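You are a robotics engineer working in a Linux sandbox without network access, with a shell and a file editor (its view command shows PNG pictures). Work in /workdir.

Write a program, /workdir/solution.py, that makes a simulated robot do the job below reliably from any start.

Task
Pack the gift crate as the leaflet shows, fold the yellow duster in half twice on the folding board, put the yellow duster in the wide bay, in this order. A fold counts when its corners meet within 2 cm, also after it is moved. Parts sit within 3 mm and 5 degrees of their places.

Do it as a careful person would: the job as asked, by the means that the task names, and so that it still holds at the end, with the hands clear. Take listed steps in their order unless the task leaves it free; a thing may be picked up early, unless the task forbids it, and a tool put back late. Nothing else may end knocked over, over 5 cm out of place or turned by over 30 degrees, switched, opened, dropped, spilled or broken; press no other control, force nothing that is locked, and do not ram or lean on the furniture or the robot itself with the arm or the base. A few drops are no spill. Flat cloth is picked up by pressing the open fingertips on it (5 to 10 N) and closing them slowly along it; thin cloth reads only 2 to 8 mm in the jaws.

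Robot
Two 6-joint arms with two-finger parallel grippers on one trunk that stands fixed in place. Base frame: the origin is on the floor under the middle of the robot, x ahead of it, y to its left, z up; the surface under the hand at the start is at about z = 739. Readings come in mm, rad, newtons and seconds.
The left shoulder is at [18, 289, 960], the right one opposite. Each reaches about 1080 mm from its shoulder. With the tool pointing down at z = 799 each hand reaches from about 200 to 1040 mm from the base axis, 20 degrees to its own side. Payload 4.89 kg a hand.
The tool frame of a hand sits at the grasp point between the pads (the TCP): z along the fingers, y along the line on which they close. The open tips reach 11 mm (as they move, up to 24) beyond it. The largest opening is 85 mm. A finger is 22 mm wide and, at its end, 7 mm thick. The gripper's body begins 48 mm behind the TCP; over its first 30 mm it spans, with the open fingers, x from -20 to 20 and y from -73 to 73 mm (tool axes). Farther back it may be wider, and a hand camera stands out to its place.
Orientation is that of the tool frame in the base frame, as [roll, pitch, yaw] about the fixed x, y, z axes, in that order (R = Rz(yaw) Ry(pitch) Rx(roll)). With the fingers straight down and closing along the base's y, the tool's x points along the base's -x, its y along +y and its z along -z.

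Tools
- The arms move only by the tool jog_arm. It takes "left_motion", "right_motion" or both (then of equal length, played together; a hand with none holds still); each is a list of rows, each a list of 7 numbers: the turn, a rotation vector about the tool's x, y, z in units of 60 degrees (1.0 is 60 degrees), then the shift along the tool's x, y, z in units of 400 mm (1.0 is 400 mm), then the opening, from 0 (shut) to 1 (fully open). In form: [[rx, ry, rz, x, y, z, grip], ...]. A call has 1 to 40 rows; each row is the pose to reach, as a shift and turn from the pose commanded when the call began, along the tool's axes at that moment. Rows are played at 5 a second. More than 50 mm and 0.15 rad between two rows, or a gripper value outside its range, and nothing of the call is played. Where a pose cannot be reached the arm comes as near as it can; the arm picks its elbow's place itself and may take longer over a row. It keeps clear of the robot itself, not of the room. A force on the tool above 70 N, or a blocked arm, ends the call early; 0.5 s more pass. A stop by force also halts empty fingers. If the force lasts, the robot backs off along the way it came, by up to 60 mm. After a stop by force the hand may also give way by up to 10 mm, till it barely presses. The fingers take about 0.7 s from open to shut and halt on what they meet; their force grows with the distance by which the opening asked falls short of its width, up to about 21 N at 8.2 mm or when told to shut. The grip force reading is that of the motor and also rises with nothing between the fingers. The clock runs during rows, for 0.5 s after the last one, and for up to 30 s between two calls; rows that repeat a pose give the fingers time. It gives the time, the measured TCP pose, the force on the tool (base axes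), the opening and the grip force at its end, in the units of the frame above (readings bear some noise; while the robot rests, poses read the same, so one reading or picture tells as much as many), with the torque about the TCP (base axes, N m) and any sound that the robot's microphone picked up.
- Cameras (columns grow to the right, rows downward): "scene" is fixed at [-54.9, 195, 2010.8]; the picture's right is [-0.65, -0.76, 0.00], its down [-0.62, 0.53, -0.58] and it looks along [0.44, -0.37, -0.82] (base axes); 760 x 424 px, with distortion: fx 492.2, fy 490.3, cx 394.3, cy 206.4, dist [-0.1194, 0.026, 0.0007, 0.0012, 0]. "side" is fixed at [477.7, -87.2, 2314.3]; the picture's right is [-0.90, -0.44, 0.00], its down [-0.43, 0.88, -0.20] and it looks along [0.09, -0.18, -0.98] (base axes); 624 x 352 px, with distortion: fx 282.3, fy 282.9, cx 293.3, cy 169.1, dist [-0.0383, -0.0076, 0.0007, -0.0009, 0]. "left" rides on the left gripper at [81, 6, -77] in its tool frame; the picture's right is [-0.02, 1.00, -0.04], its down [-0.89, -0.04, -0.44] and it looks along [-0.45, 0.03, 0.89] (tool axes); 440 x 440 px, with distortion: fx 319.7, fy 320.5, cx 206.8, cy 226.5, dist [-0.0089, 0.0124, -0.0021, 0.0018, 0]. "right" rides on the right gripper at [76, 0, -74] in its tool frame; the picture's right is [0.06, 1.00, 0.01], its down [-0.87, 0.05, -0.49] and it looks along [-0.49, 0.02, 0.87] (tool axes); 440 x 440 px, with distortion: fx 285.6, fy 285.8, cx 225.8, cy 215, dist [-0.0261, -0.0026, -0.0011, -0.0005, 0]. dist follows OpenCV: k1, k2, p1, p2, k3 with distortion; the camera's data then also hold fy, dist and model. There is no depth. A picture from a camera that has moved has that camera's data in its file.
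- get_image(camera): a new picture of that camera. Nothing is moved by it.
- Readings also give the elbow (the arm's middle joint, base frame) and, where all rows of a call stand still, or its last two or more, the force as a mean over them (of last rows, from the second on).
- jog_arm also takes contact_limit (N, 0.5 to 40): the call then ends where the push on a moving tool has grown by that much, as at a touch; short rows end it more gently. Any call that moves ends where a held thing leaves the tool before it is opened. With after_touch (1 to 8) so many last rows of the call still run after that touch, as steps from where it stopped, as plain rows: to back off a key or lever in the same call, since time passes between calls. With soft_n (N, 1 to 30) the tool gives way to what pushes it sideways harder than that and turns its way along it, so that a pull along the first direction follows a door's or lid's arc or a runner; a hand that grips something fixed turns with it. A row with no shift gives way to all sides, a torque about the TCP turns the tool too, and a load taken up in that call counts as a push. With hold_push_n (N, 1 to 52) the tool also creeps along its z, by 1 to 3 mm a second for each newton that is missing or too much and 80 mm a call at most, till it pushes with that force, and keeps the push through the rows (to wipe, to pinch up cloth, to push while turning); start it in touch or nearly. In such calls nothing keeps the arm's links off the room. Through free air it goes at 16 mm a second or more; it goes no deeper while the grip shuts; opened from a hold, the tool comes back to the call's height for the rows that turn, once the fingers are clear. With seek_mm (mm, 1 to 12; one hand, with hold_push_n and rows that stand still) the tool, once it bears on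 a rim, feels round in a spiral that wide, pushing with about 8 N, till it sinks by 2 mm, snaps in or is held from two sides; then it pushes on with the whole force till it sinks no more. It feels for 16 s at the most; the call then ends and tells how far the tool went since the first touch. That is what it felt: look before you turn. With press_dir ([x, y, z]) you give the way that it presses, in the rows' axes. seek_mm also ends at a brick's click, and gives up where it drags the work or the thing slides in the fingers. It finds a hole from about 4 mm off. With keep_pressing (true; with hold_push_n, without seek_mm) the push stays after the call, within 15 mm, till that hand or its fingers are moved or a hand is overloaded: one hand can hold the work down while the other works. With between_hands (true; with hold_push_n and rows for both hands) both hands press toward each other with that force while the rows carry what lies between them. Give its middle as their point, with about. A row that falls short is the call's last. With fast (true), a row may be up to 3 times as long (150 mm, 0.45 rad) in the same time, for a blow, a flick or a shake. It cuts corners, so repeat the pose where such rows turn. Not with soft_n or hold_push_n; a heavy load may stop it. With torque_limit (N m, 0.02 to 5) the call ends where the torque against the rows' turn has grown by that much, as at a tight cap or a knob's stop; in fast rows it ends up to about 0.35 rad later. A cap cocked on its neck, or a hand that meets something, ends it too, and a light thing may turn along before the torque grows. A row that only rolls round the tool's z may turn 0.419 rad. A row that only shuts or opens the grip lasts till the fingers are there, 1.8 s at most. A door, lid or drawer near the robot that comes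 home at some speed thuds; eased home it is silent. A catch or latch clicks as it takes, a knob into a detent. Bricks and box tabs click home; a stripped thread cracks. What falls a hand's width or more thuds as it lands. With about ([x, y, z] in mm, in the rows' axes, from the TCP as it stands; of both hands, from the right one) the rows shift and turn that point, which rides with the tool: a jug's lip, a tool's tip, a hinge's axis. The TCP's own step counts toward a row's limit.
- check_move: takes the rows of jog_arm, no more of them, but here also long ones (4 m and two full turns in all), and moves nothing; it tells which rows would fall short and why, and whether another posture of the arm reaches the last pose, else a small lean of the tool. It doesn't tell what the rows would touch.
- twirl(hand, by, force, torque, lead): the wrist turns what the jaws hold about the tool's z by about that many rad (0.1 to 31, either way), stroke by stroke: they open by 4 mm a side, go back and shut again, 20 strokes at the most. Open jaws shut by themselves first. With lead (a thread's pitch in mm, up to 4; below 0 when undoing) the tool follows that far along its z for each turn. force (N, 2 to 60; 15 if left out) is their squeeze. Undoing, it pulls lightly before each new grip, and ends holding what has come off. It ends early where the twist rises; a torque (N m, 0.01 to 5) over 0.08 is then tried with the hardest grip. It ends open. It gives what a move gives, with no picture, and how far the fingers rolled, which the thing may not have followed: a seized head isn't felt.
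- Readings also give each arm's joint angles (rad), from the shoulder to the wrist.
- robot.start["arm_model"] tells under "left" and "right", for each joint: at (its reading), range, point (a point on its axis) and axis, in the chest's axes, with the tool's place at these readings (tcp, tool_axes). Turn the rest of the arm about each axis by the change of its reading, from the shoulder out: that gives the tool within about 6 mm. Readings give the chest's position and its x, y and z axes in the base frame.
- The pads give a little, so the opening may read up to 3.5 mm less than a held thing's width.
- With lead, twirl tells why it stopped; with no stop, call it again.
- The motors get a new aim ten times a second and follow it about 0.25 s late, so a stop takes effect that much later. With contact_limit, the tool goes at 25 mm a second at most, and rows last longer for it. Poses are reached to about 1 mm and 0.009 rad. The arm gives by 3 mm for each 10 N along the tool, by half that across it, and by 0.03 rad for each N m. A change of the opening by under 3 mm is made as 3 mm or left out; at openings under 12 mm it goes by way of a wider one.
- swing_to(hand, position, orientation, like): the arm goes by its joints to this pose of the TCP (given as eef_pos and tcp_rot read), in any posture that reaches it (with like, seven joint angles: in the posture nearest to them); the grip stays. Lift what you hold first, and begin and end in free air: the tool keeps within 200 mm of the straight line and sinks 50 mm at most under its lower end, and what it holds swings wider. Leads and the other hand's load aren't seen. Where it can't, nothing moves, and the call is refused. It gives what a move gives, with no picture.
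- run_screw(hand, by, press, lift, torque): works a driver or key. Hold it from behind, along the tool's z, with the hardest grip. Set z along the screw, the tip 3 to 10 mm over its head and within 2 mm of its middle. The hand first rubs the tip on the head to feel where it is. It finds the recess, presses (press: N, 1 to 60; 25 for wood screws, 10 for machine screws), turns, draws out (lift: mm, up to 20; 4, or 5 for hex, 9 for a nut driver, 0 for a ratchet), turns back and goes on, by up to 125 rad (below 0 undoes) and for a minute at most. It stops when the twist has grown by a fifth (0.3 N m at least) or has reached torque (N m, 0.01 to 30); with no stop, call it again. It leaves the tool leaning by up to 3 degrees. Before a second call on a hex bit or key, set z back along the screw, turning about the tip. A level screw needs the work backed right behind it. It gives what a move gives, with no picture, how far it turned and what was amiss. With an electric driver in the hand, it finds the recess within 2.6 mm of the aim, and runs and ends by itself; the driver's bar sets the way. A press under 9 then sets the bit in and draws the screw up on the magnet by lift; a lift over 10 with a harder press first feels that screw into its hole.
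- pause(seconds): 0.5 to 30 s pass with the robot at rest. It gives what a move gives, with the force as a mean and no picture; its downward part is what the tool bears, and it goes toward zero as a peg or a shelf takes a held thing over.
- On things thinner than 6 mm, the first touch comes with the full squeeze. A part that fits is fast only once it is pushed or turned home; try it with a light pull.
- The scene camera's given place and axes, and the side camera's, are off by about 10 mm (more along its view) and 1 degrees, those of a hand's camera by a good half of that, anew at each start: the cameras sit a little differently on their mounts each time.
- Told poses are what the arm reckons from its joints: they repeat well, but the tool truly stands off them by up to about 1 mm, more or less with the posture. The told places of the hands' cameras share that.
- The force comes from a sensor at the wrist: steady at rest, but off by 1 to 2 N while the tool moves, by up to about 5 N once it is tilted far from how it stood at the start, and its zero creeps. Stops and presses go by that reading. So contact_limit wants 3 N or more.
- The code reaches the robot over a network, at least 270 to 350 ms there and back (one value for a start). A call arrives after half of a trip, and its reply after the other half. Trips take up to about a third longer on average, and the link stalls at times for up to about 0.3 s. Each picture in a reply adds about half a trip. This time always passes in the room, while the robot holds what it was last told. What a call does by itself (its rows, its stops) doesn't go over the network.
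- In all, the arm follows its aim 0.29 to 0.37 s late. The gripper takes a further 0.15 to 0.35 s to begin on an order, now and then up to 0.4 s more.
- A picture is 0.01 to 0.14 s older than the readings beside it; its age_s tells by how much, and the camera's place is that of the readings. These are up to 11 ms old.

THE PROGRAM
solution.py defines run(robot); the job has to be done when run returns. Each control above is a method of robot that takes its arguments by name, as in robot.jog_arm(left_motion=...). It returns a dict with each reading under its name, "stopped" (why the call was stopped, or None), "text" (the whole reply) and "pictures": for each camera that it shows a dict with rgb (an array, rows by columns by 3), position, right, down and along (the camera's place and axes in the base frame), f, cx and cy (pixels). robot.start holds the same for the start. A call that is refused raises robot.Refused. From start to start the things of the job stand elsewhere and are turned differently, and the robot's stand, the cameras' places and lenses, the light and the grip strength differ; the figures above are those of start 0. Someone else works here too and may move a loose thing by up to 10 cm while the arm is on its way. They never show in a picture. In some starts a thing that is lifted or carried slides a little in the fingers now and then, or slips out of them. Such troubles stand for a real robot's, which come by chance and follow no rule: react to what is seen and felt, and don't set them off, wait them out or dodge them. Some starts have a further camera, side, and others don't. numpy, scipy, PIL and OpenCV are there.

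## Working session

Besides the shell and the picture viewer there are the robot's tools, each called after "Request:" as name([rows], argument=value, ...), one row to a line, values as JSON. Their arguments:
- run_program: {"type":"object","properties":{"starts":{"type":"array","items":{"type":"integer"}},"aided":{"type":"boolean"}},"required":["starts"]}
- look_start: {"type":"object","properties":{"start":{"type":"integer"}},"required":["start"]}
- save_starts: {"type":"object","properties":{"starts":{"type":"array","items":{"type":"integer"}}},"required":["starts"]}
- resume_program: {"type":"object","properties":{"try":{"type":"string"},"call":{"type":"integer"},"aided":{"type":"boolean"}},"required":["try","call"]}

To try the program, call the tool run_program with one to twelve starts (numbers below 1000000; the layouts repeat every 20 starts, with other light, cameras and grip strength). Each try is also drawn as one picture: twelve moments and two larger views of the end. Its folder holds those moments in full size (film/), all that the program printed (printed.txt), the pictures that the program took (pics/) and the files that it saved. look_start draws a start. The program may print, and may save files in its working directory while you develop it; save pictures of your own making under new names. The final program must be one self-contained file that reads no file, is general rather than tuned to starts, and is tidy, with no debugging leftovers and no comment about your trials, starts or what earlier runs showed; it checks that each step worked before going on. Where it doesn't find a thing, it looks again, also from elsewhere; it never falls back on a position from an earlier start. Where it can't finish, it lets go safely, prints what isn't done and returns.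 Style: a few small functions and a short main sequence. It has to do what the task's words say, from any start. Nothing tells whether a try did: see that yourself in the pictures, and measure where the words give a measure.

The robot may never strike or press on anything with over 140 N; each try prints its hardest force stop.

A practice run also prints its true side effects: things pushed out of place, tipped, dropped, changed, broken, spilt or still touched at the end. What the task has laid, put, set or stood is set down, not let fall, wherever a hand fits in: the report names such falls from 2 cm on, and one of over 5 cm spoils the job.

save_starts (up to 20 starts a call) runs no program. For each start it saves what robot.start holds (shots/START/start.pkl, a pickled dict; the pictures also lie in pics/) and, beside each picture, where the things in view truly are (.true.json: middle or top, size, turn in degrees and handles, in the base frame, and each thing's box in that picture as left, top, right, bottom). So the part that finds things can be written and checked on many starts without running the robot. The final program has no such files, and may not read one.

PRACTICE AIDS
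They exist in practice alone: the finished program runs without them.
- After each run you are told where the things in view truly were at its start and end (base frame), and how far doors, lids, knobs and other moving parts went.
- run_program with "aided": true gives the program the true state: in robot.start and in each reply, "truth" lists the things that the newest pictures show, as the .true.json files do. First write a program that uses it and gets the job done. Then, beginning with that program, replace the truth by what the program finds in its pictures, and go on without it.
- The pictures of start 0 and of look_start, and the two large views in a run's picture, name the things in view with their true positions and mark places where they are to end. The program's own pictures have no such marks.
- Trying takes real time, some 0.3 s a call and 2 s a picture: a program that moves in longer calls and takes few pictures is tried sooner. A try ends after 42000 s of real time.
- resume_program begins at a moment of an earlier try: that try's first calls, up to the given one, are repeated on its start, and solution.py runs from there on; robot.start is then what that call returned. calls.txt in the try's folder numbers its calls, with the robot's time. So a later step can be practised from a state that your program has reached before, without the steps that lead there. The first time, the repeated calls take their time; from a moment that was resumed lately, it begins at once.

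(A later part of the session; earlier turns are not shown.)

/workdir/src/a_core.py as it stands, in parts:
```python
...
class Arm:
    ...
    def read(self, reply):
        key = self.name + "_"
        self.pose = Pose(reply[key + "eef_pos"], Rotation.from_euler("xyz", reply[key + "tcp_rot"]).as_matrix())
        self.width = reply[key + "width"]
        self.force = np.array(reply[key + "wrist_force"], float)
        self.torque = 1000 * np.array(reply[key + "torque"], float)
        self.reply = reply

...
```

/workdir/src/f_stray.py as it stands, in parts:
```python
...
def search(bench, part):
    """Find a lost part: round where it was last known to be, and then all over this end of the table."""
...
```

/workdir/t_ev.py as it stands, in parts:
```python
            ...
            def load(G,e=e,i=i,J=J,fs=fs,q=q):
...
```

```bash
cd /workdir && sed -n '1,/PACKED/p' runs/079_start165/notes.txt | cut -c1-200; cat src/f_pack.py
```

```text
86 spot long divider 0.61
86 spot long divider 0.61
86 spot short divider 0.66
86 spot short divider 0.65
86 spot twine spool 0.83
86 spot feed bottle 0.79
86 spot oil bottle 0.72
86 spot seedling pot 1.01
86 spot seedling pot 0.87
86 spot wax jar 0.83
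86 spot name board 0.57
86 slots [-0.    0.33]
86 slots [0.01 0.36]
86 PLAN long divider left 0
118 confirm 0.59 0.96 [0.1 0.1 0. ] (0.4 -1.0 -0.4 y-0 t0)
118 confirm 0.56 0.97 [-0.1  0.   0. ] (0.5 -1.0 -0.4 y-0 t0)
127 grip None 5.2 (0.7 -1.1 -0.8 y-0 t0)
133 crate 0.97 [-0.6  0.2 -0.2] (0.8 0.2 0.1 y-0 t0)
133 held 5.2 (1.2 -1.1 -2.5 y-0 t0)
135 crate 0.91 [-0.1 -0.3  0. ] (0.9 0.5 0.1 y-0 t0)
135 held 5.2 (1.3 -0.8 -2.8 y-0 t1)
148   load -0.2 [-0.3   0.14]
152 down 2.7 (1.2 -0.2 -2.5 y-0 t0)
172 crate 0.95 [-0.6 -0.   0.1] (0.5 0.7 -0.0 y-0 t0)
172 SET long divider (0.2 -0.4 0.1 y-0 t0)
172 home 0.4
172 PLAN long divider left 0
180 confirm 0.70 0.33 [-0.6  0.2  0. ] (0.8 -0.6 -0.4 y0 t0)
180 confirm 0.66 0.69 [ 0.1  0.  -0. ] (0.7 -0.6 -0.4 y0 t0)
190 grip None 5.2 (1.6 -0.9 -0.6 y0 t0)
195 crate 0.97 [0.2 0.2 0.2] (0.3 0.5 -0.2 y-0 t0)
195 held 5.2 (0.7 -1.1 -0.8 y0 t1)
198 crate 0.85 [ 0.3 -0.4 -0.2] (0.0 0.9 -0.0 y-0 t0)
198 held 5.2 (1.0 -0.6 -0.9 y-0 t0)
210   load -1.1 [-0.3   0.67]
215 down 0.4 (1.0 -1.0 -0.3 y0 t0)
236 crate 0.86 [0.3 0.  0. ] (-0.2 0.9 -0.0 y-0 t0)
236 SET long divider (1.0 -1.3 0.1 y1 t0)
236 home 0.0
236 PLAN short divider left 0
241 confirm 0.56 0.97 [-0.3 -0.6  0. ] (-0.6 0.9 -0.4 y-0 t0)
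241 confirm 0.60 0.90 [-0.1 -0.   0. ] (-0.5 1.0 -0.4 y-0 t0)
250 grip None 5.2 (-1.6 1.3 -0.8 y-0 t0)
258 crate 0.84 [0.7 0.4 0.1] (-1.0 0.4 -0.2 y-0 t0)
258 held 5.2 (-0.2 0.3 -1.0 y0 t0)
260 crate 0.83 [-0.  -0.3 -0.2] (-1.0 0.8 0.1 y-0 t0)
260 held 5.2 (-0.1 0.9 -1.2 y-0 t0)
273   load -0.5 [-0.2  -0.01]
278 down 1.1 (-0.4 0.4 -0.8 y-0 t0)
298 crate 0.93 [-0.1  0.6 -0.1] (-0.9 0.1 0.1 y-0 t0)
298 SET short divider (0.7 0.1 0.3 y-0 t0)
298 home 0.3
298 PLAN short divider left 0
304 confirm 0.74 0.86 [-0.4 -0.7  0. ] (0.1 1.2 -0.4 y-0 t0)
304 confirm 0.71 0.89 [-0.  0.  0.] (0.1 1.2 -0.4 y-0 t0)
314 grip None 5.2 (-1.6 0.9 -0.3 y-0 t0)
322 crate 0.87 [-0.  -0.2 -0. ] (-0.9 0.4 0.2 y-0 t0)
322 held 5.2 (0.3 0.4 -1.2 y-0 t0)
324 crate 0.76 [-0.  -0.1 -0. ] (-0.8 0.5 0.2 y-0 t0)
324 held 5.2 (-0.1 0.4 -1.0 y-0 t0)
337   load -0.9 [0.3  0.64]
342 down 0.5 (-0.0 0.4 -0.2 y-0 t0)
363 crate 0.92 [-0.3 -0.4  0.1] (-0.5 0.9 0.1 y-0 t0)
363 SET short divider (0.2 -0.1 0.3 y-0 t0)
363 home 0.6
363 PLAN twine spool left 0
369 confirm 0.76 0.81 [-0.7 -0.2  0. ] (0.5 0.6 -0.6 y-0 t0)
369 confirm 0.84 0.89 [0.  0.1 0.1] (0.4 0.5 -0.7 y-0 t0)
378 grip None 43.6 (-0.2 0.5 -0.4 y-0 t0)
383 crate 0.86 [ 0.2 -0.2  0.1] (-0.7 1.1 -0.0 y-0 t0)
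383 held 43.6 (0.2 1.0 0.2 y-0 t0)
385 crate 0.87 [ 0.4 -0.1  0.1] (-0.9 0.9 0.0 y-0 t0)
385 held 43.6 (0.4 0.4 0.3 y-0 t0)
393 down 0.5 (-0.4 0.9 0.3 y-0 t0)
402 crate 0.90 [ 0.2  0.  -0.1] (-0.8 0.8 0.3 y-0 t0)
402 confirm 0.94 0.99 [-0.2  0.1  0. ] (0.1 0.7 0.8 y-0 t0)
402 SET twine spool [-0.5  0.1] 0 (0.3 -0.0 1.0 y0 t0)
402 PLAN feed bottle left 0
409 confirm 0.50 0.78 [-0.9 -0.3  0. ] (0.6 0.3 -0.3 y0 t0)
409 confirm 0.68 0.76 [-0.2  0.3  0.2] (0.8 0.0 -0.6 y0 t0)
416 grip None 23.2 (1.0 0.9 -0.0 y0 t0)
420 !! left stopped in row 6 (left hand): the held thing left the tool; the commanded pose is now the measured one [-151.19 -407.      0.71] move travel
422 LOST
465   cand [(0, None), ((1.1927699700671877), <<run_path>.Pose object at 0x7f859978ec90>)]
465 FOUND feed bottle 92 (0.7 1.6 0.1 y0 t90)
465 PINCH -5.0
494   pinched right 38.6 37.6 [-0.14 -0.03 -0.38] -0.73 [-11.68 -11.68  48.56] (1.8 2.5 0.4 y0 t90)
513   meet (1.9 2.2 0.0 y-0 t29)
526   taken None 22.4 (3.4 3.0 0.1 y-0 t29)
553 PLAN feed bottle left 0
559 confirm 0.76 1.00 [1.8 3.3 0. ] (0.8 -0.9 0.2 y-0 t0)
559 confirm 0.81 1.00 [0.4 0.2 0.3] (0.5 -1.0 -0.1 y-0 t0)
565 grip None 23.2 (0.6 -0.7 1.7 y-0 t0)
570 crate 0.92 [ 0.2 -0.1  0. ] (-1.0 0.9 0.2 y-0 t0)
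570 held 23.2 (0.8 -0.7 1.0 y-0 t0)
573 crate 0.91 [ 0.3 -0.   0. ] (-1.1 0.9 0.2 y-0 t0)
573 held 23.2 (1.2 0.1 0.6 y-0 t0)
581 down -0.3 (1.1 0.1 1.5 y-0 t0)
590 crate 0.92 [-0.1 -0.  -0. ] (-0.7 0.9 0.3 y-0 t0)
590 confirm 0.87 0.99 [ 0.3 -0.   0. ] (0.7 -0.5 0.2 y-0 t0)
590 SET feed bottle [-0.   0.3] 0 (0.7 0.3 0.2 y0 t0)
590 PLAN oil bottle left 0
597 confirm 0.61 1.00 [-0.9 -0.5  0. ] (1.0 0.8 -0.3 y-0 t0)
597 confirm 0.65 0.99 [-0.1  0.2  0.2] (1.1 0.5 -0.5 y-0 t0)
604 grip None 23.6 (0.3 0.0 -0.7 y-0 t1)
610 crate 0.90 [0.  0.1 0. ] (-0.7 0.7 0.2 y-0 t0)
610 held 23.6 (0.6 0.2 -0.7 y-0 t0)
612 crate 0.89 [ 0.1 -0.1  0. ] (-0.8 0.9 0.2 y-0 t0)
612 held 23.6 (0.9 0.2 0.4 y-0 t1)
620 down 0.8 (0.0 1.0 0.4 y-0 t0)
629 crate 0.91 [-0.  -0.2  0.1] (-0.7 1.1 0.2 y-0 t0)
629 confirm 0.73 0.93 [-0.5 -1.5 -0. ] (1.5 1.1 0.2 y-0 t0)
629 SET oil bottle [ 0.3 -1.5] 0 (1.7 -0.9 0.1 y0 t0)
629 PLAN seedling pot left 0
635 confirm 0.79 0.94 [-0.4  1.4 -0. ] (1.1 -0.8 -0.3 y0 t0)
635 confirm 1.04 0.91 [-0.  -0.2 -0.2] (1.1 -0.6 -0.1 y0 t0)
644 grip None 46.0 (0.7 -0.5 0.7 y0 t0)
649 crate 0.89 [0.2 0.4 0.1] (-0.9 0.7 0.1 y-0 t0)
649 held 46.0 (0.1 -0.4 6.2 y-0 t0)
651 crate 0.83 [ 0.2  0.4 -0.1] (-0.8 0.7 0.2 y-0 t0)
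651 held 46.0 (0.4 0.1 6.0 y0 t0)
660 down -3.2 (0.5 -0.1 6.4 y-0 t0)
668 crate 0.50 [ 0.2 -1.8  0. ] (-0.8 8.0 0.1 y-0 t0)
668 confirm 1.44 0.88 [ 1.4 -0.3  0. ] (0.7 -0.0 0.2 y0 t0)
668 SET seedling pot [0.8 2.4] 0.2 (1.7 -4.8 0.2 y-0 t0)
668 PLAN seedling pot left 0
673 confirm 1.07 0.76 [-0.2 -0.4  0. ] (0.9 0.4 0.2 y1 t0)
673 confirm 1.29 0.84 [0.1 0.2 0.2] (0.8 0.2 -0.0 y0 t0)
682 grip None 46.0 (0.5 0.6 0.4 y0 t0)
686 crate 0.49 [ 0.1 -0.6 -0.1] (-0.9 8.5 0.2 y0 t0)
686 held 46.0 (1.0 0.5 0.6 y-0 t0)
688 crate 0.45 [-0.2 -0.7  0.1] (-0.7 8.7 0.1 y0 t0)
688 held 46.0 (1.0 0.6 0.6 y-0 t0)
697 down -0.1 (0.2 0.2 0.3 y0 t0)
705 crate 0.52 [ 0.1 -0.6 -0.1] (-0.9 8.6 0.2 y0 t0)
705 confirm 1.41 0.86 [-0.1  0.4  0. ] (0.2 -0.6 0.2 y0 t0)
705 SET seedling pot [-0.8  0.9] 0.3 (0.8 -7.4 0.3 y0 t0)
705 PLAN seedling pot left 30
709 confirm 0.83 0.91 [-1.1  0.1  0. ] (1.3 -0.1 -0.3 y-1 t0)
709 confirm 0.83 0.91 [ 0. -0.  0.] (1.3 -0.1 -0.3 y-1 t0)
718 grip None 46.8 (0.4 -0.2 -0.2 y0 t0)
723 crate 0.37 [-1.5  0.6 -0.1] (0.7 8.0 0.3 y-1 t0)
723 held 46.8 (1.1 -0.9 -0.5 y0 t1)
725 crate 0.27 [-0.9  0.3  0.1] (0.1 8.3 0.2 y-0 t0)
734 REFOUND crate (0.1 0.8 0.2 y0 t0)
734 held 46.8 (0.8 -1.5 0.5 y0 t34)
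739 crate 0.88 [ 0.6 -0.6  0. ] (-0.5 1.4 0.2 y0 t0)
739 held 46.8 (0.8 -0.1 -0.3 y-0 t0)
741 crate 0.85 [ 0.6 -0.4 -0.1] (-0.4 1.2 0.3 y0 t0)
741 held 46.8 (0.8 -0.0 0.1 y-0 t0)
750 down 0.3 (0.7 -0.5 -0.1 y0 t0)
759 crate 0.80 [ 0.3 -0.2 -0.1] (-0.2 1.0 0.4 y0 t0)
759 confirm 1.06 0.92 [-0.7 -0.5  0. ] (1.2 0.3 0.3 y0 t0)
759 SET seedling pot [-1.1 -0.3] 0.0 (0.4 -1.1 0.4 y0 t0)
759 PLAN wax jar left 10
766 confirm 0.72 0.89 [-1.1 -0.   0. ] (0.4 -0.0 -0.6 y-0 t0)
766 confirm 0.81 0.93 [ 0.1 -0.  -0. ] (0.3 0.0 -0.6 y-0 t0)
774 grip None 46.0 (1.4 0.6 -1.3 y-0 t0)
780 crate 0.82 [ 0.1 -0.1  0.1] (-0.3 1.1 0.3 y0 t0)
780 held 46.0 (0.8 0.6 -0.8 y-0 t1)
783 crate 0.76 [ 0.5 -0.3  0.1] (-0.6 1.3 0.2 y0 t0)
783 held 46.0 (0.5 1.1 -1.3 y-0 t0)
791 down 1.2 (-0.0 0.5 -0.1 y-0 t0)
800 crate 0.84 [ 0.6 -0.   0.1] (-0.8 1.0 0.2 y0 t0)
800 confirm 0.92 0.99 [-0.3 -0.   0. ] (0.2 0.5 1.1 y-0 t0)
800 SET wax jar [-0.9 -0.1] 0 (0.2 -0.7 1.0 y-0 t0)
800 PLAN name board left 0
805 confirm 0.62 0.96 [-0.1  0.6  0. ] (1.0 -1.0 -0.4 y-0 t0)
805 confirm 0.61 0.95 [0.1 0.1 0. ] (1.0 -1.0 -0.4 y-0 t0)
815 grip None 5.2 (0.9 -0.9 -0.2 y-0 t0)
820 crate 0.97 [-1.6  0.5 -0. ] (0.8 0.6 0.3 y0 t0)
820 held 5.2 (0.3 -1.0 -0.3 y-0 t0)
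822 crate 0.91 [0.1 0.5 0. ] (0.8 0.1 0.3 y0 t0)
822 held 5.2 (1.1 -0.7 -1.0 y-0 t0)
836   load -0.9 [ 0.2  -0.26]
840 down 0.4 (0.3 -0.7 0.0 y0 t0)
861 crate 0.85 [-0.3 -0.5 -0. ] (1.1 0.5 0.3 y0 t0)
861 SET name board (-0.3 0.4 0.4 y0 t0)
861 home 0.5
861 PACKED


# ---------------------------------------------------------------- finding the parts

CLEAR_MATCH, FAINT_MATCH = 0.38, 0.2
SWINGING_HEIGHT = 170  # at which a part clears all else, however it is held


def find_crate(bench, pictures):
    crate = Crate()
    area, yaws, scales = bench.table @ level([-10, -285, 0]), np.arange(-24, 25, 1.5), np.arange(0.9, 1.15, 0.02)
    crate.spot(pictures[::2], area, (120, 110), yaws, scales, cell=2)
    scales = crate.scale + np.arange(-0.02, 0.021, 0.008)
    if crate.spot(pictures[1::2], crate.pose, (8, 8), np.arange(-1.5, 2, 0.5), scales) < CLEAR_MATCH:
        raise Failed("the crate is not to be seen")
    crate.fit(pictures, lift=3, growth=0.02)
    return crate


def spot_part(bench, part, pictures):
    """Look for a part in pictures of the rack or the table. Tells whether it is there."""
    others = bench.others(part)
    taken = [bench.crate.bulk()] + [box for other in others for box in other.solids()]
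    ground = bench.table + UP * (bench.crate.pose.p[2] - bench.table.p[2])
    if isinstance(part, Slat):
        area, half_size, yaws = level([*RACK_AREA[:2], Rack.FLOOR * part.scale]), (105, 50), range(82, 99)
    else:
        area, half_size, yaws = level([45, -515, 0]), (245, 165), range(0, 90, 4) if isinstance(part, Pot) else [0]
    score = part.spot(pictures, ground @ area, half_size, yaws, taken=taken)
    note("spot", part.name, round(score, 2))
    if score < CLEAR_MATCH:
        part.pose = None
        return False
    part.fit(pictures, others)
    return True


def take_stock(bench):
    """Look all round, set the cameras right and find the crate and its parts."""
    pictures, around, rack = find_table(bench), {}, []
    bench.park(bench.right)
    for arm in bench.arms:
        around[arm] = circle_crate(bench, arm)
        pictures += around[arm] + bench.views(arm, LEAFLET_AREA, [(260, -arm.side * 20, 45)])
        rack += bench.views(arm, RACK_AREA, [(260, 0, 35), (260, -arm.side * 45, 20), (300, 0, 5)])
    goods = view_goods(bench, 0)
    calibrate(bench.arms, pictures + rack + goods)
    bench.left.grey = table_grey(around[bench.left], bench.table)
    bench.table = fit_board([picture for picture in pictures[:9] if picture.owner is bench.left], bench.table)
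    for arm in bench.arms:
        arm.grey = table_grey(around[arm], bench.table)
    bench.crate = find_crate(bench, around[bench.left] + around[bench.right])
    bench.rack.pose, bench.rack.scale = bench.table @ level([*RACK_AREA[:2], 0]), bench.crate.scale
    for part in bench.parts:
        part.scale = bench.crate.scale
        spot_part(bench, part, rack if isinstance(part, Slat) else goods)
    for part in bench.parts:
        if part.pose and part.one_way:
            face_right_way(bench, part, rack, (AS_IS, END_FOR_END))


def view_goods(bench, turned):
    near = [(350, turned + yaw, slant) for yaw, slant in ((0, 0), (60, 20), (-60, 20), (0, 25))]
    far = [(350, turned - 30, 35), (350, turned, 45)]
    return bench.views(bench.right, GOODS_AREA, near) + bench.views(bench.right, [130, -610, 35], far)


def face_right_way(bench, slat, pictures, ways):
    """Tell by its slots or letters in which of these ways a board stands; the first is the likeliest."""
    poses, yaw = [slat.flipped(slat.pose, way) for way in ways], (slat.pose.yaw - bench.table.yaw) / DEG
    yaw = 30 + wrap(yaw + 60, 180)
    for direction in ((240, yaw, 38), (220, yaw + 15, 30), (220, yaw - 15, 45), (240, yaw - 180, 35), None):
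        markings = [slat.marking(pose, pictures, bench.others(slat)) if pictures else 0 for pose in poses]
        note("slots", np.round(markings, 2))
        if max(markings) > max(sorted(markings)[-2], 0) + 0.05:
            slat.pose = poses[np.argmax(markings)]
            return
        pictures = direction and bench.views(bench.right, bench.table.local(slat.pose(15 * UP)), [direction])
    if slat.one_way:
        raise Failed(f"the slots of the {slat.name} are not to be seen")


def confirm(bench, part, pictures):
    """Refine a part's pose in close pictures. Tells whether it is still there."""
    before = part.pose
    score = part.spot(pictures, part.pose, (10, 10), [0] if isinstance(part, Round) else range(-6, 7))
    share = part.fit(pictures, bench.others(part), lift=0.3 if len(pictures) > 1 else 1e-4)
    note("confirm", "%.2f %.2f" % (score, share), before.local(part.pose.p).round(1), err(part))
    if score < FAINT_MATCH:
        part.lose(before.p)
    return part.pose is not None


def track_crate(bench, arm, picture, leeway=0.0):
    """Follow the crate and what is in it, once it is off by the leeway. Tells whether the picture was enough."""
    crate, before = bench.crate, bench.crate.pose
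    share = crate.fit([picture], bench.others(crate), lift=0.3)
    shift = np.linalg.norm(crate.pose.p - before.p)
    note("crate", "%.2f" % share, before.local(crate.pose.p).round(1), err(crate))
    steady = share > 0.35 and shift < 4
    if not steady:
        ahead = bench.ahead(arm, before.p)
        pictures = bench.views(arm, bench.table.local(before.p), [(400, ahead + yaw, 10, 180) for yaw in (-40, 40, 0)])
        if crate.spot(pictures, before, (120, 120), np.arange(-30, 31, 1.5), cell=2) < FAINT_MATCH:
            raise Failed("the crate is not to be seen")
        crate.spot(pictures, crate.pose, (4, 4), np.arange(-1.5, 2, 0.5))
        crate.fit(pictures)
        note("REFOUND crate", err(crate))
    elif shift < leeway:
        crate.pose = before
    for part in bench.packed:
        part.pose = crate.pose @ before.inverse() @ part.pose
    return steady


def close_view(bench, arm, part, like):
    """Pictures, one or none, from close above a part, with the hand turned as in the pose given."""
    yaw = (bearing(-like.R[:, 0]) - bench.table.yaw) / DEG
    return bench.views(arm, bench.table.local(part.pose(part.scale * part.height * UP)), [(220, yaw, 0)])


# ---------------------------------------------------------------- packing

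def clearance(pose, opening, obstacles, way):
    """How far the hand stays from the obstacles as it comes straight to the pose from that way."""
    points = pose(hand_points(opening)) + np.arange(0, 61, 12)[:, None, None] * way
    return min(box.distance(points).min() for box in obstacles)


def ease_of(bench, arm, part, pose, opening, obstacles, way=UP, least_gap=0):
    """How easily the arm takes or sets down a part in this pose."""
    over, other = bench.aloft(pose, carrying_height(part)), bench.other(arm)
    if arm.reaches(pose) and arm.reaches(over) and bench.arm_height(arm, pose) > 90:
        room = min(bench.room(arm, pose, 15 - 4 * least_gap), bench.room(arm, over))
        gap = clearance(pose, opening, obstacles, way)
        if room > 22 and gap > least_gap:
            _, stretch, roll = arm.posture(pose)
            cramped = 230 - cdist(arm.spheres(over), other.spheres(other.rest)).min()
            strain = abs(roll) + max(stretch - 760, 0) / 20 + max(cramped, 0) / 8
            return 2 * min(gap, 3 * gap, 5) + min(room, 60) / 10 - strain
    return -np.inf


def grip_on(part, pitch):
    """The tool's pose in the frame of a part that it holds as deeply as it may."""
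    depth = part.scale * (part.height - part.hold[2])
    pose = tool(part.scale * np.array(part.hold) + depth / 2 * UP, 0, pitch * DEG)
    past_middle = (depth / 2 - 11 * abs(np.sin(pitch * DEG))) / np.cos(pitch * DEG)
    return pose @ Pose([0, 0, past_middle - tip_reach(part.scale * part.width)])


def best_stance(bench, arm, part, frames, grip, opening):
    """Of several frames of the part, the one in which this grip is easiest, and how easy."""
    on_table = bench.crate.pose.local(frames[0].p)[2] < 2.5
    obstacles = [box for other in bench.others(part) + [bench.rack] * int(on_table) for box in other.solids()]
    return max(((ease_of(bench, arm, part, frame @ grip, opening, obstacles), frame) for frame in frames), key=first)


def carrying_height(part):
    return part.scale * (105 + part.hold[2]) + 10


def openings(part):
    """The jaws' opening to take a part and to let go of it."""
    width = part.scale * part.width
    return width + 16, max(width + 5, 15)


def plan_transfer(bench, part):
    """The arm and its poses to take the upright part and to set it in its place, or None."""
    best, goal = (-np.inf, None), seat_of(bench, part)
    for arm, pitch in itertools.product(bench.arms, range(-40, 41, 10)):
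        for grip_turns in [part.grip_turns] if len(part.turns) > 1 else zip(part.grip_turns):
            frames = ([pose @ level([0, 0, 0], angle * DEG) for angle in grip_turns] for pose in (part.pose, goal))
            (ease, start), (more, end) = (best_stance(bench, arm, part, choice, grip_on(part, pitch), opening)
                                          for choice, opening in zip(frames, openings(part)))
            ease += more - (pitch / 14) ** 2 - 2 * bench.parked(arm)
            if ease > best[0]:
                best = ease, (arm, start @ grip_on(part, pitch), end @ grip_on(part, pitch))
    return best[1]


def seat_of(bench, part):
    x, y, angle = bench.parts[part]
    return bench.crate.pose @ level(bench.crate.scale * np.array([x, y, Crate.FLOOR]), angle * DEG)


def pick_up(bench, part, arm, grip):
    """Look at the part and take it with the grip that is given in its frame. Tells whether the jaws hold it."""
    start = part.pose @ grip
    pictures = close_view(bench, arm, part, start)
    bench.travel(arm, bench.aloft(start, 105), FULL_OPENING, 105)
    if not confirm(bench, part, [arm.look()]) or not confirm(bench, part, pictures + [arm.picture]):
        return False
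    arm.move(arm.pose, opening=openings(part)[0])
    stopped = arm.move(part.pose @ grip, step=5, contact_limit=7)
    if not stopped:
        arm.move(arm.pose, opening=0)
    note("grip", stopped, arm.width, inhand(part, arm, grip))
    part.lose(arm.pose.p)
    if stopped or abs(arm.width + 0.5 - part.scale * part.width) > 3 or arm.move(arm.pose + 20 * UP, step=8):
        withdraw(bench, arm, openings(part)[0])
        return False
    arm.load = [box.corners() for box in part.solids(grip.inverse())]
    return True


def withdraw(bench, arm, opening):
    arm.load = []
    arm.move(arm.pose, opening=opening)
    arm.move(arm.pose, arm.pose + 25 * UP, step=12)
    arm.move(bench.aloft(arm.pose, 105))
    arm.move(arm.pose, opening=FULL_OPENING)


def touch_down(arm, pose, limit):
    """Go down to the pose till something bears. Returns how far above the pose that was."""
    if arm.pose.p[2] < pose.p[2] + 14 or not arm.move(pose + 8 * UP, step=4, contact_limit=limit):
        arm.move(pose + -4 * UP, step=3, contact_limit=limit)
    return arm.pose.p[2] - pose.p[2]


def sway(arm, pose, width):
    """Rock the two ends of a board from side to side, each at its own pace, while bearing down lightly."""
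    beat = np.r_[np.linspace(0, 1, 33), 1, 1]
    near, far = (width * np.sin(2 * np.pi * swings * beat) for swings in (4, 3))
    arm.play([level(pose.p + pose.R[:, 1] * (a + b) / 2 - depth * UP, (a - b) / 160) @ Pose(np.zeros(3), pose.R)
              for a, b, depth in zip(near, far, 5 * beat)], contact_limit=14)


def board_load(arm):
    """The upward force on the held board, and the force at one of its ends that would tilt it as hard."""
    return np.array([arm.force[2], arm.torque @ arm.pose.R[:, 1] / 80])


def slot_in(slat, arm, pose):
    """Lower a board into its grooves, feeling for them at the rim. Tells whether it went all the way in."""
    free, rim = board_load(arm), slat.scale * (Crate.RIM - Crate.FLOOR)
    for width, along in ((1.5, 0), (3, 0), (2, 3), (2, -3), (4, 0)):
        aim = pose + along * unit(np.cross(pose.R[:, 1], UP))
        arm.move(aim + (arm.pose.p[2] - pose.p[2]) * UP, aim + (rim - 1) * UP, step=4, contact_limit=4)
        entry = arm.pose.p[2] - pose.p[2]
        sway(arm, arm.pose, width)
        note("  load", round(entry - rim, 1), board_load(arm) - free)
        if np.abs(board_load(arm) - free).max() < 2.5:
            return entry - touch_down(arm, Pose([*arm.pose.p[:2], pose.p[2]], pose.R), 7) > 0.8 * rim
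        note("down", round(entry, 1))
        arm.move(arm.pose + 10 * UP, step=4)
    return False


def still_held(bench, part, arm):
    """Whether the jaws hold the part; if not, it is lost from here."""
    if arm.reply["stopped"]:
        arm.move(arm.pose, arm.pose, arm.pose)
    if arm.width < 2:
        note("LOST")
        part.lose(arm.pose.p)
        withdraw(bench, arm, 15)
    return bool(arm.load)


def carry(bench, part, arm, goal, height):
    """Travel with a part. Tells whether it is still held."""
    for _ in range(3):
        stopped = bench.travel(arm, goal, None, height, SLOW)
        if not still_held(bench, part, arm):
            return False
        if not stopped:
            return True
    raise Failed(f"the way of the {part.name} is blocked")


def lay_down(bench, arm):
    """Lay whatever the hand holds in the wide bay, as it hangs."""
    pose = tool(bench.crate.bay().p, bench.crate.pose.yaw)
    pose = pose + (pose.p - pose(np.vstack(arm.load).mean(0))) * [1, 1, 0]
    bench.travel(arm, bench.aloft(pose, SWINGING_HEIGHT), None, SWINGING_HEIGHT, SLOW)
    arm.move(pose + 25 * UP, step=5, contact_limit=5)
    withdraw(bench, arm, min(arm.width + 16, FULL_OPENING))


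def place_in_bay(bench, part, arm, grip):
    """The frame in which the arm can stand the part in the wide bay, or None."""
    frames = [bench.crate.bay() @ level([-8, 0, 0], angle * DEG) for angle in part.grip_turns]
    ease, frame = best_stance(bench, arm, part, frames, grip, arm.width + 16)
    return frame if ease > -np.inf and grip.R[2, 2] < -0.7 else None


def set_in_bay(bench, part, arm, grip):
    """Stand the held part in the wide bay, where it can be taken afresh."""
    frame, width, high = place_in_bay(bench, part, arm, grip), arm.width, carrying_height(part)
    if frame is None:
        raise Failed(f"the {part.name} cannot be set down")
    if carry(bench, part, arm, bench.aloft(frame @ grip, high), high):
        if touch_down(arm, frame @ grip, 15) > 3:
            arm.move(arm.pose, opening=width + 7)
            touch_down(arm, frame @ grip + 4 * UP, 8)
            arm.move(arm.pose, opening=0)
        part.pose = frame
        withdraw(bench, arm, width + 16)


def bring_over(bench, part, arm, grip, seated):
    """Carry the part to just over its place; seated is the tool's pose there. Tells whether it is still held."""
    high, low = carrying_height(part), part.scale * (Crate.RIM - Crate.FLOOR + 20) * UP
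    aside, sightings = [25 * (seated.p[0] < 0), 0, 0], 0  # keeps the crate's front in view
    for _ in range(6):
        end = bench.crate.pose @ (seated + aside)
        if not carry(bench, part, arm, end + low if sightings else bench.aloft(end, high), high):
            return False
        steady = track_crate(bench, arm, arm.look(), leeway=0 if isinstance(part, Slat) else 2.5)
        note("held", arm.width, inhand(part, arm, grip))
        sightings = sightings + 1 if steady else 0
        if sightings == 2:
            arm.move(*[bench.crate.pose @ seated + low] * 3, step=10)
            return still_held(bench, part, arm)
    raise Failed("the crate does not keep still")


def press_home(bench, slat, arm):
    """Press on a board with the shut fingers, which also tells how high it stands."""
    top = slat.pose(slat.scale * np.array([slat.hold[0], 0, slat.height]))
    lowest = arm.pose([np.clip(-110 * arm.pose.R[2, 0], -11, 11), 0, tip_reach(0)])
    over, touching = arm.pose, arm.pose + (top - lowest)
    arm.move(over, opening=0)
    slat.pose = slat.pose + touch_down(arm, touching, 8) * UP
    arm.move(over)
    arm.move(over, opening=FULL_OPENING)


def is_seated(bench, part, arm):
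    """Check a part against its place: a board by touch, and goods from above."""
    if isinstance(part, Slat):
        press_home(bench, part, arm)
    pictures = close_view(bench, arm, part, arm.pose) or [arm.look()]
    track_crate(bench, arm, pictures[0])
    if isinstance(part, Slat):
        note("SET", part.name, seat_err(part))
        note("home", round(seat_of(bench, part).local(part.pose.p)[2], 1))
        return abs(seat_of(bench, part).local(part.pose.p)[2]) < 3.2
    if not confirm(bench, part, pictures):
        return False
    off = seat_of(bench, part).inverse() @ part.pose
    askew = 0 if isinstance(part, Round) else abs(wrap(off.yaw, np.pi / 2)) / DEG
    note("SET", part.name, off.p[:2].round(1), round(askew, 1), seat_err(part))
    return np.hypot(*off.p[:2]) < 2.0 and askew < 3.5


def transfer(bench, part, arm, start, end):
    """Take the part from where it was last seen and set it in its place. Tells whether it sits there."""
    grip, seated = part.pose.inverse() @ start, bench.crate.pose.inverse() @ end
    note("PLAN", part.name, arm.name, round(np.arcsin(-start.R[2, 0]) / DEG))
    if not (pick_up(bench, part, arm, grip) and bring_over(bench, part, arm, grip, seated)):
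        return False
    end = bench.crate.pose @ seated
    if not (slot_in(part, arm, end) if isinstance(part, Slat) else touch_down(arm, end, 5) < 25):
        note("BLOCKED", inhand(part, arm, grip))
        arm.move(end + 70 * UP, step=8)
        set_in_bay(bench, part, arm, grip)
        return False
    note("down", round(arm.pose.p[2] - end.p[2], 1), inhand(part, arm, grip))
    part.pose = bench.crate.pose @ seated @ grip.inverse()
    withdraw(bench, arm, openings(part)[1])
    return is_seated(bench, part, arm)
```

```bash
cd /workdir && ls runs/079_start165 | head -20; awk '{print}' runs/079_start165/calls.txt | grep -E ' (6[5-6][0-9])\.[0-9]' | cut -c1-220 | head -30; python3 - <<'E'
import json
L=json.load(open('runs/079_start165/log.json'))['looks']
p=None
for i,l in enumerate(L):
    for t in l['truth'] or []:
        if 'crate' in t['name']:
            k=(tuple(round(x,1) for x in t['centre']),t['yaw'])
            if k!=p: print(i,l['t'],k,l['by'][:3]); p=k
E
cat runs/07[4-9]_start*/notes.txt | grep -E '^[0-9]+ crate 0' | python3 -c "
import sys,re,numpy as np
R=[]
for l in sys.stdin:
    m=re.search(r'crate ([\d.]+) .*\((\S+) (\S+) ',l)
    if m: R.append([float(m[1]),np.hypot(float(m[2]),float(m[3]))])
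R=np.array(R); g=R[R[:,1]<3]; print(len(g),np.percentile(g[:,0],[0,.5,1,2,5,10,50])); print(sorted(map(tuple,R[R[:,1]>=3].round(2).tolist())))"
```

```text
calls.txt
film
film.png
log.json
notes.txt
pics
printed.txt
solution.py
state.pkl
310 651.4 s jog_arm
311 651.7 s get_image
312 653.6 s jog_arm
313 657.5 s jog_arm
314 659.5 s jog_arm
315 661.2 s jog_arm
316 663.1 s jog_arm
317 664.4 s jog_arm
318 666.2 s jog_arm
319 668.1 s jog_arm
320 668.5 s get_image
0 1.5 ((588.0, 195.0, 759.0), -80.0) ['find_table', 'take_stock', 'run']
33 172.5 ((587.0, 195.0, 759.0), -80.0) ['view', 'views', 'close_view']
85 668.1 ((586.0, 200.0, 759.0), -79.0) ['view', 'views', 'close_view']
1281 [0.33  0.614 0.666 0.716 0.77  0.8   0.89 ]
[(0.07, 19.68), (0.27, 8.3), (0.29, 11.31), (0.32, 6.45), (0.35, 9.75), (0.37, 8.03), (0.39, 9.34), (0.43, 8.95), (0.45, 8.73), (0.46, 9.11), (0.46, 9.16), (0.46, 9.27), (0.48, 9.05), (0.49, 8.55), (0.49, 9.14), (0.5, 8.04), (0.52, 8.65), (0.52, 9.1), (0.54, 8.85), (0.54, 9.02), (0.54, 9.24), (0.54, 9.43), (0.55, 9.81), (0.56, 9.17), (0.56, 9.58), (0.56, 10.46), (0.58, 9.05), (0.58, 9.09), (0.59, 9.2), (0.61, 9.24), (0.61, 9.3), (0.62, 9.24), (0.63, 9.38), (0.64, 9.42), (0.65, 9.27), (0.69, 9.83), (0.72, 9.52), (0.75, 9.55)]
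```

```bash
cd /workdir && cat > t_cr.py <<'E'
import sys,re,glob,json,numpy as np
for r in sorted(glob.glob(f'runs/{sys.argv[1]}_start*')):
    try: N=open(r+'/notes.txt').read().split('\n')
    except: continue
    bad=[]
    for l in N:
        m=re.search(r'^(\d+) crate ([\d.]+) .*\((\S+) (\S+) ',l)
        if m and np.hypot(float(m[3]),float(m[4]))>=3: bad.append(f'{m[1]}:{m[2]}({m[3]},{m[4]})')
    mv=[];p=None
    for i,l in enumerate(json.load(open(r+'/log.json'))['looks']):
        for t in l['truth'] or []:
            if 'crate' in t['name']:
                k=np.array(t['centre'][:2])
                if p is not None and np.linalg.norm(k-p)>2.3: mv.append((i,round(l['t']),(k-p).tolist()))
                p=k
    if bad or mv: print(r[5:],mv,len(bad),bad[:3],bad[-1:])
E
python3 t_cr.py '07[2-9]'; cat src/c_vision.py
```

```text
075_start6 [(41, 182, [-16.0, 10.0])] 1 ['457:0.07(-18.2,7.5)'] ['457:0.07(-18.2,7.5)']
076_start120 [(100, 718, [1.0, 3.0])] 0 [] []
076_start122 [(147, 1512, [0.0, 6.0])] 0 [] []
077_start141 [(33, 175, [3.0, 1.0]), (37, 246, [3.0, -1.0]), (73, 968, [4.0, 0.0]), (116, 1338, [1.0, 3.0])] 31 ['122:0.58(-8.7,-2.5)', '124:0.43(-8.5,-2.8)', '194:0.54(-8.6,-2.1)'] ['2015:0.63(-8.0,4.9)']
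077_start150 [(43, 300, [3.0, 0.0])] 0 [] []
079_start165 [(85, 668, [-1.0, 5.0])] 6 ['668:0.50(-0.8,8.0)', '686:0.49(-0.9,8.5)', '688:0.45(-0.7,8.7)'] ['725:0.27(0.1,8.3)']


# ---------------------------------------------------------------- edges

def chroma(tone):
    """Red and blue against green."""
    return tone[..., ::2] - tone[..., 1:2]


def pieces(corners, length=12.0, closed=False):
    """A polyline as short segments."""
    corners = np.array(list(corners) + list(corners[:1] if closed else []), float)
    cuts = [np.linspace(a, b, 1 + max(1, round(np.linalg.norm(b - a) / length))) for a, b in zip(corners, corners[1:])]
    return np.concatenate([np.stack([cut[:-1], cut[1:]], 1) for cut in cuts])


def rectangle(half_x, half_y, z):
    return np.array([[half_x, half_y, z], [-half_x, half_y, z], [-half_x, -half_y, z], [half_x, -half_y, z]], float)


def nearest_edges(picture, segments, reach):
    """Per segment: the edge point seen beside it, the image normal, its strength, and whether it is in view."""
    ends = picture.pixels(segments)
    middle, along = ends.mean(1), ends[:, 1] - ends[:, 0]
    normal = unit(along[:, ::-1] * [1, -1])
    across = np.arange(-reach - 1, reach + 1.25, 0.5)
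    grid = (middle[:, None, None] + np.linspace(-0.35, 0.35, 5)[:, None, None] * along[:, None, None]
            + across[:, None] * normal[:, None, None])
    tone, clear = picture.at(grid.reshape(len(ends), -1, 2))
    profile = np.exp(tone).reshape(len(ends), 5, -1, 3).mean(1)
    slope = np.linalg.norm((profile[:, 2:] - profile[:, :-2]) / profile.mean(1, keepdims=True), axis=-1)
    before, here, after = slope[:, :-2], slope[:, 1:-1], slope[:, 2:]
    peaks = here * (here >= before) * (here > after)
    best = np.arange(len(ends)), (np.sqrt(peaks) * np.exp(-0.7 * (across[2:-2] / reach) ** 2)).argmax(1)
    shift = across[2:-2][best[1]] + 0.25 * np.clip((after - before) / (2 * here - before - after + 1e-9), -1, 1)[best]
    return middle + shift[:, None] * normal, normal, peaks[best], clear.all(1)


def fit_edges(pictures, edges, spread, reaches, solids=()):
    """Find the corrections x, about as large as spread, that put edges(x, picture) on the pictures' edges.

    Returns x and, for each of its directions, the share of the visible segments telling of it that found an edge.
    """
    x = np.zeros(len(spread))
    for reach in reaches:
        found = []
        for picture in pictures:
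            segments = edges(x, picture)
            point, normal, strength, seen = nearest_edges(picture, segments, reach)
            for solid in solids:
                seen &= ~solid.hides(edges(0 * x, picture).mean(1), picture.pose.p)
            found.append((picture, seen, point[seen], normal[seen], strength[seen]))
        weight = np.clip((np.concatenate([f[-1] for f in found]) - 0.02) / 0.06, 0, 1)

        def misses(x):
            return np.concatenate([((picture.pixels(edges(x, picture)[seen]).mean(1) - point) * normal).sum(1)
                                   for picture, seen, point, normal, _ in found])

        for _ in range(3):
            miss = misses(x)
            slopes = np.column_stack([(misses(x + step) - miss) * 100 for step in np.diag(spread) / 100])
            trust = weight / (1 + (miss / (0.3 * reach)) ** 2)
            x = x - spread * np.linalg.solve(slopes.T * trust @ slopes + np.eye(len(x)),
                                             slopes.T @ (trust * miss) + x / spread)
    return x, (weight * (np.abs(misses(x)) < 1.3)) @ slopes ** 2 / ((slopes ** 2).sum(0) + 2)


# ---------------------------------------------------------------- the table

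BOARD_HALF, BOARD_TOP = 160.0, 5.0


def spot_board(pictures, z):
    """The table's frame under the middle of the green folding board, roughly, and how clearly it shows."""
    best = (0.0, None)
    for yaw in np.arange(-30, 31, 2) * DEG:
        frame = level([550, 250, z + BOARD_TOP], yaw)
        points = frame(sheet(np.arange(-480, 480, 4), np.arange(-680, 680, 4)))
        score = np.zeros((4,) + points.shape[:2])
        for picture in pictures:
            tone, clear = picture.sample(points)
            green = np.where(clear, -chroma(tone)[..., 0], np.nan)
            for k, (axis, sign) in enumerate(itertools.product((0, 1), (1, -1))):
                steps = [np.roll(green, (40 - n) * sign, axis) - np.roll(green, (40 + n) * sign, axis) for n in (2, 4)]
                step = ndimage.uniform_filter1d(np.clip(np.nan_to_num(steps) / 0.15, -1, 1).mean(0), 80, 1 - axis)
                score[k] = np.maximum(score[k], step)
        cell = np.unravel_index(score.mean(0).argmax(), score.shape[1:])
        if score.mean(0)[cell] > best[0]:
            best = score.mean(0)[cell], level(points[cell] - BOARD_TOP * UP, yaw)
    return best[1], best[0]


def greenness(picture):
    """A copy of the picture that shows only how much greener than the table things are."""
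    green = copy.copy(picture)
    red = chroma(cv2.GaussianBlur(picture.tone, (0, 0), 1) - picture.owner.grey)[..., [0, 0, 0]]
    green.tone = np.float32(np.clip(-red, 0.02, 0.3))
    return green


def fit_board(pictures, table):
    """Set the table's frame right, first by the board's colour and then by its edges."""
    outline = pieces(rectangle(BOARD_HALF, BOARD_HALF, BOARD_TOP), 16, closed=True)
    outward = np.cross(unit(outline[:, 1] - outline[:, 0]), UP)

    def edges(x, picture):
        facing = outward @ table.local(picture.pose.p) > BOARD_HALF
        return (table @ level(x[:3], x[3]))(outline - BOARD_TOP * UP * facing[:, None, None])

    for views, reaches in (([*map(greenness, pictures)], (16, 10, 6, 4, 3)), (pictures, (2, 2))):
        x, _ = fit_edges(views, edges, [10, 10, 10, 0.05], reaches)
        table = table @ level(x[:3], x[3])
    return table


def table_grey(pictures, table):
    """The colour of the bare table beside the board, as these pictures show it."""
    points = table(sheet(np.arange(170, 200, 4), np.arange(-400, 150, 4)))
    return np.median(np.vstack([tone[clear] for tone, clear in (p.sample(points) for p in pictures)]), axis=0)
```

```bash
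cd /workdir && cat src/d_things.py | sed -n 1,175p
```

```text
# ---------------------------------------------------------------- the crate and its parts

def merge(samples):
    """The mean of several pictures' values, each where it has a clear view."""
    total = sum(values * clear[..., None] for values, clear in samples)
    return total / np.maximum(sum(clear for _, clear in samples), 1)[..., None]


def shade(tone):
    """Brightness, red and blue."""
    return np.concatenate([tone[..., 1:2], chroma(tone)], -1)


def from_above(pictures, points):
    """Per point of a level grid: the way its edges run, as a vector of twice their angle, and its shade."""
    samples = []
    for picture in pictures:
        tone, clear = picture.sample(points)
        dx, dy = np.gradient(cv2.GaussianBlur(tone, (0, 0), 0.8), axis=(0, 1))
        xx, yy, xy = (dx * dx).sum(-1), (dy * dy).sum(-1), (dx * dy).sum(-1)
        run = np.stack([yy - xx, -2 * xy], -1) / (xx + yy + 0.004)[..., None]
        samples.append((np.concatenate([run, shade(tone - picture.owner.grey)], -1), clear))
    return np.float32(merge(samples))


def gather(image, cells, weights=1.0):
    """Per cell of the image: the weighted mean of the cells at these offsets from it."""
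    cells = np.round(cells).astype(int)
    reach = np.abs(cells).max(0)
    kernel = np.zeros(2 * reach + 1, np.float32)
    np.add.at(kernel, tuple((cells + reach).T), weights / len(cells))
    return cv2.filter2D(image, -1, kernel, borderType=cv2.BORDER_CONSTANT)


def ring(radius, z, count=24):
    return np.array([radius * heading(angle) + z * UP for angle in np.arange(count) * 2 * np.pi / count])


AS_IS, END_FOR_END, UPSIDE_DOWN, BOTH_WAYS = (1, 1, 1), (-1, -1, 1), (1, -1, -1), (-1, 1, -1)


class Thing:
    """An upright thing. Its measures hold for scale 1, in a frame under the middle of its foot.

    Each kind gives rims (its level outlines), patches (points, their shade, and the leeway of that),
    blocks (the arguments of Boxes; so many of them are hollow) and edges(eye). A part also gives its height,
    the lowest point that fingertips may reach on it, its width there, and the turns in degrees at which it can be gripped and at which it fits.
    """
    pose, last_place, scale, patches, bands, hollow, one_way = None, None, 1.0, (), (), 0, False

    @property
    def flips(self):
        """The ways in which it fills much the same space."""
        return [AS_IS, UPSIDE_DOWN] + [END_FOR_END, BOTH_WAYS] * self.one_way

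    def lose(self, place):
        self.pose, self.last_place = None, place

    @property
    def middle(self):
        return self.scale * self.height / 2 * UP

    def solids(self, pose=None):
        return [Box(pose or self.pose, *(self.scale * np.array(v) for v in block)) for block in self.blocks]

    def flipped(self, pose, signs):
        """The pose with these axes reversed about the part's middle."""
        return pose @ Pose(self.middle - signs * self.middle, np.diag(signs))

    def outward(self, points):
        """Which way its surface faces at these points."""
        return unit(unit(points * [1, 1, 0]) + np.trunc(2.3 * (points / self.height - 0.5)) * UP)

    def spot(self, pictures, area, half_size, yaws, scales=None, cell=1.0, taken=()):
        """Look for the best match round the origin of the frame that it would stand on. Returns how good it is."""
        margin = 1.15 * np.linalg.norm(self.rims[0][..., :2], axis=-1).max() + 8
        grid = sheet(*(np.arange(-half - margin, half + margin, cell) for half in half_size))
        heights = {points[..., 2].max() for points in self.rims + [patch[0] for patch in self.patches]}
        layers = {z: from_above(pictures, area(grid + self.scale * z * UP)) for z in heights}
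        free = (np.abs(grid[..., :2]) <= half_size).all(-1)
        for box in taken:
            free &= box.distance(area(grid + 20 * UP)) > 8
        best = -np.inf
        for yaw, scale in itertools.product(yaws, [self.scale] if scales is None else scales):
            to_cells = turn(UP * yaw * DEG)[:2].T * scale / cell
            score = np.where(free, 0.0, -9.0)
            for rim in self.rims:
                middles, angle = rim.mean(1) @ to_cells, 2 * bearing(((rim[:, 1] - rim[:, 0]) @ to_cells).T)
                for k, weights in enumerate((np.cos(angle), np.sin(angle))):
                    score = score + gather(layers[rim[0, 0, 2]][..., k], middles, weights) / len(self.rims)
            for points, colour, leeway in self.patches:
                miss = (gather(layers[points[0, 2]][..., 2:], points @ to_cells) - colour) / leeway
                score = score - 0.05 * np.minimum((miss ** 2).sum(-1), 12)
            for points, weight in self.bands:
                score = score + weight * gather(layers[points[0, 2]][..., 2], points @ to_cells)
            if score.max() > best:
                best, self.scale = score.max(), scale
                self.pose = area @ level(grid.reshape(-1, 3)[score.argmax()], yaw * DEG)
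        return best

    def fit(self, pictures, others=(), lift=1e-4, growth=1e-6):
        """Refine the pose by the edges in the pictures. Returns the share of them that was found."""
        def edges(x, picture):
            return (self.pose @ level(x[:3], x[3]))((self.scale + x[4]) * shapes[picture])

        shapes = {picture: self.edges(self.pose.local(picture.pose.p) / self.scale) for picture in pictures}
        solids = self.solids()[self.hollow:] + [box for other in others for box in other.solids()]
        x, shares = fit_edges(pictures, edges, [3, 3, lift, 0.05, growth], (6, 4, 3, 2), solids)
        self.pose, self.scale = self.pose @ level(x[:3], x[3]), self.scale + x[4]
        return shares[:2].min()

    def fit_freely(self, pose, pictures, others):
        """Refine a pose in which the part need not be upright. Returns it and the share of its edges that was found."""
        def edges(x, picture):
            return (pose @ Pose(x[:3], turn(x[3:])))(self.scale * shapes[picture])

        shapes = {picture: np.vstack([self.edges(pose.local(picture.pose.p) / self.scale), self.wires])
                  for picture in pictures}
        solids = self.solids(pose)[self.hollow:] + [box for other in others for box in other.solids()]
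        x, shares = fit_edges(pictures, edges, [3, 3, 3, 0.1, 0.1, 0.1], (7, 4, 3, 2), solids)
        return pose @ Pose(x[:3], turn(x[3:])), shares[:3].mean()


class Crate(Thing):
    """Its x runs from the open front to the back wall."""
    name = "gift crate"
    LENGTH, WIDTH, WALL, RIM, FLOOR = 151.0, 87.9, 7.35, 46.5, 5.5
    SIDE_GROOVES, BACK_GROOVES, GROOVE = (88.3, 30.7, -141.5), (27.8, -27.8), 3.25

    def __init__(self):
        x, y = self.LENGTH, self.WIDTH
        back, side = x - self.WALL, y - self.WALL
        self.outer = np.array([[-x, y, 0], [x, y, 0], [x, -y, 0], [-x, -y, 0]])
        self.inner = np.array([[-x, -side, 0], [back, -side, 0], [back, side, 0], [-x, side, 0]])
        self.tops = []
        self.add_top(np.vstack([self.outer, self.inner]) + self.RIM * UP)
        self.blocks = [([-x, side, 0], [x, y, self.RIM]), ([-x, -y, 0], [x, -side, self.RIM]),
                       ([back, -y, 0], [x, y, self.RIM]), ([-x, -y, 0], [x, y, self.FLOOR])]
        lips = [-self.GROOVE, self.GROOVE]
        self.lips = np.vstack([lattice(np.add.outer(self.SIDE_GROOVES, lips).flat, [-side, side], [0]),
                               lattice([back], np.add.outer(self.BACK_GROOVES, lips).flat, [0])])

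    def add_top(self, outline):
        """Count the top of a wall or of a fitted board among the lines that the crate is known by."""
        self.tops.append(outline)
        self.rims = [np.vstack([pieces(top, 2, closed=True) for top in self.tops])]

    def edges(self, eye):
        sill = self.inner[[0, 3]] + self.FLOOR * UP * (eye[0] > -self.LENGTH)
        grooves = [pieces([lip + 10 * UP, lip + self.RIM * UP], 9) for lip in self.lips]
        return np.vstack([*(pieces(top, closed=True) for top in self.tops), pieces(sill), *grooves])

    def bulk(self):
        reach = self.scale * np.array([self.LENGTH + 7, self.WIDTH + 7, self.RIM + 4])
        return Box(self.pose, reach * [-1, -1, 0], reach)

    def bay(self):
        """The frame on the floor in the middle of the wide bay."""
        return self.pose @ Pose(self.scale * np.array([np.mean(self.SIDE_GROOVES[1:]), 0, self.FLOOR]))


class Rack(Thing):
    """The slotted bar in which the boards wait."""
    FLOOR = 5.0
    blocks = [([-78, -22, 0], [78, 22, 16])]

    def edges(self, eye):
        slots = [rectangle(3.25, 22, 16) + [x, 0, 0] for x in range(-68, 69, 34)]
        return np.vstack([pieces(outline, closed=True) for outline in slots + [rectangle(78, 22, 16)]])


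Marks = namedtuple("Marks", "xs zs aside")  # slots or strokes of letters on a board, and the way to the plain face
```

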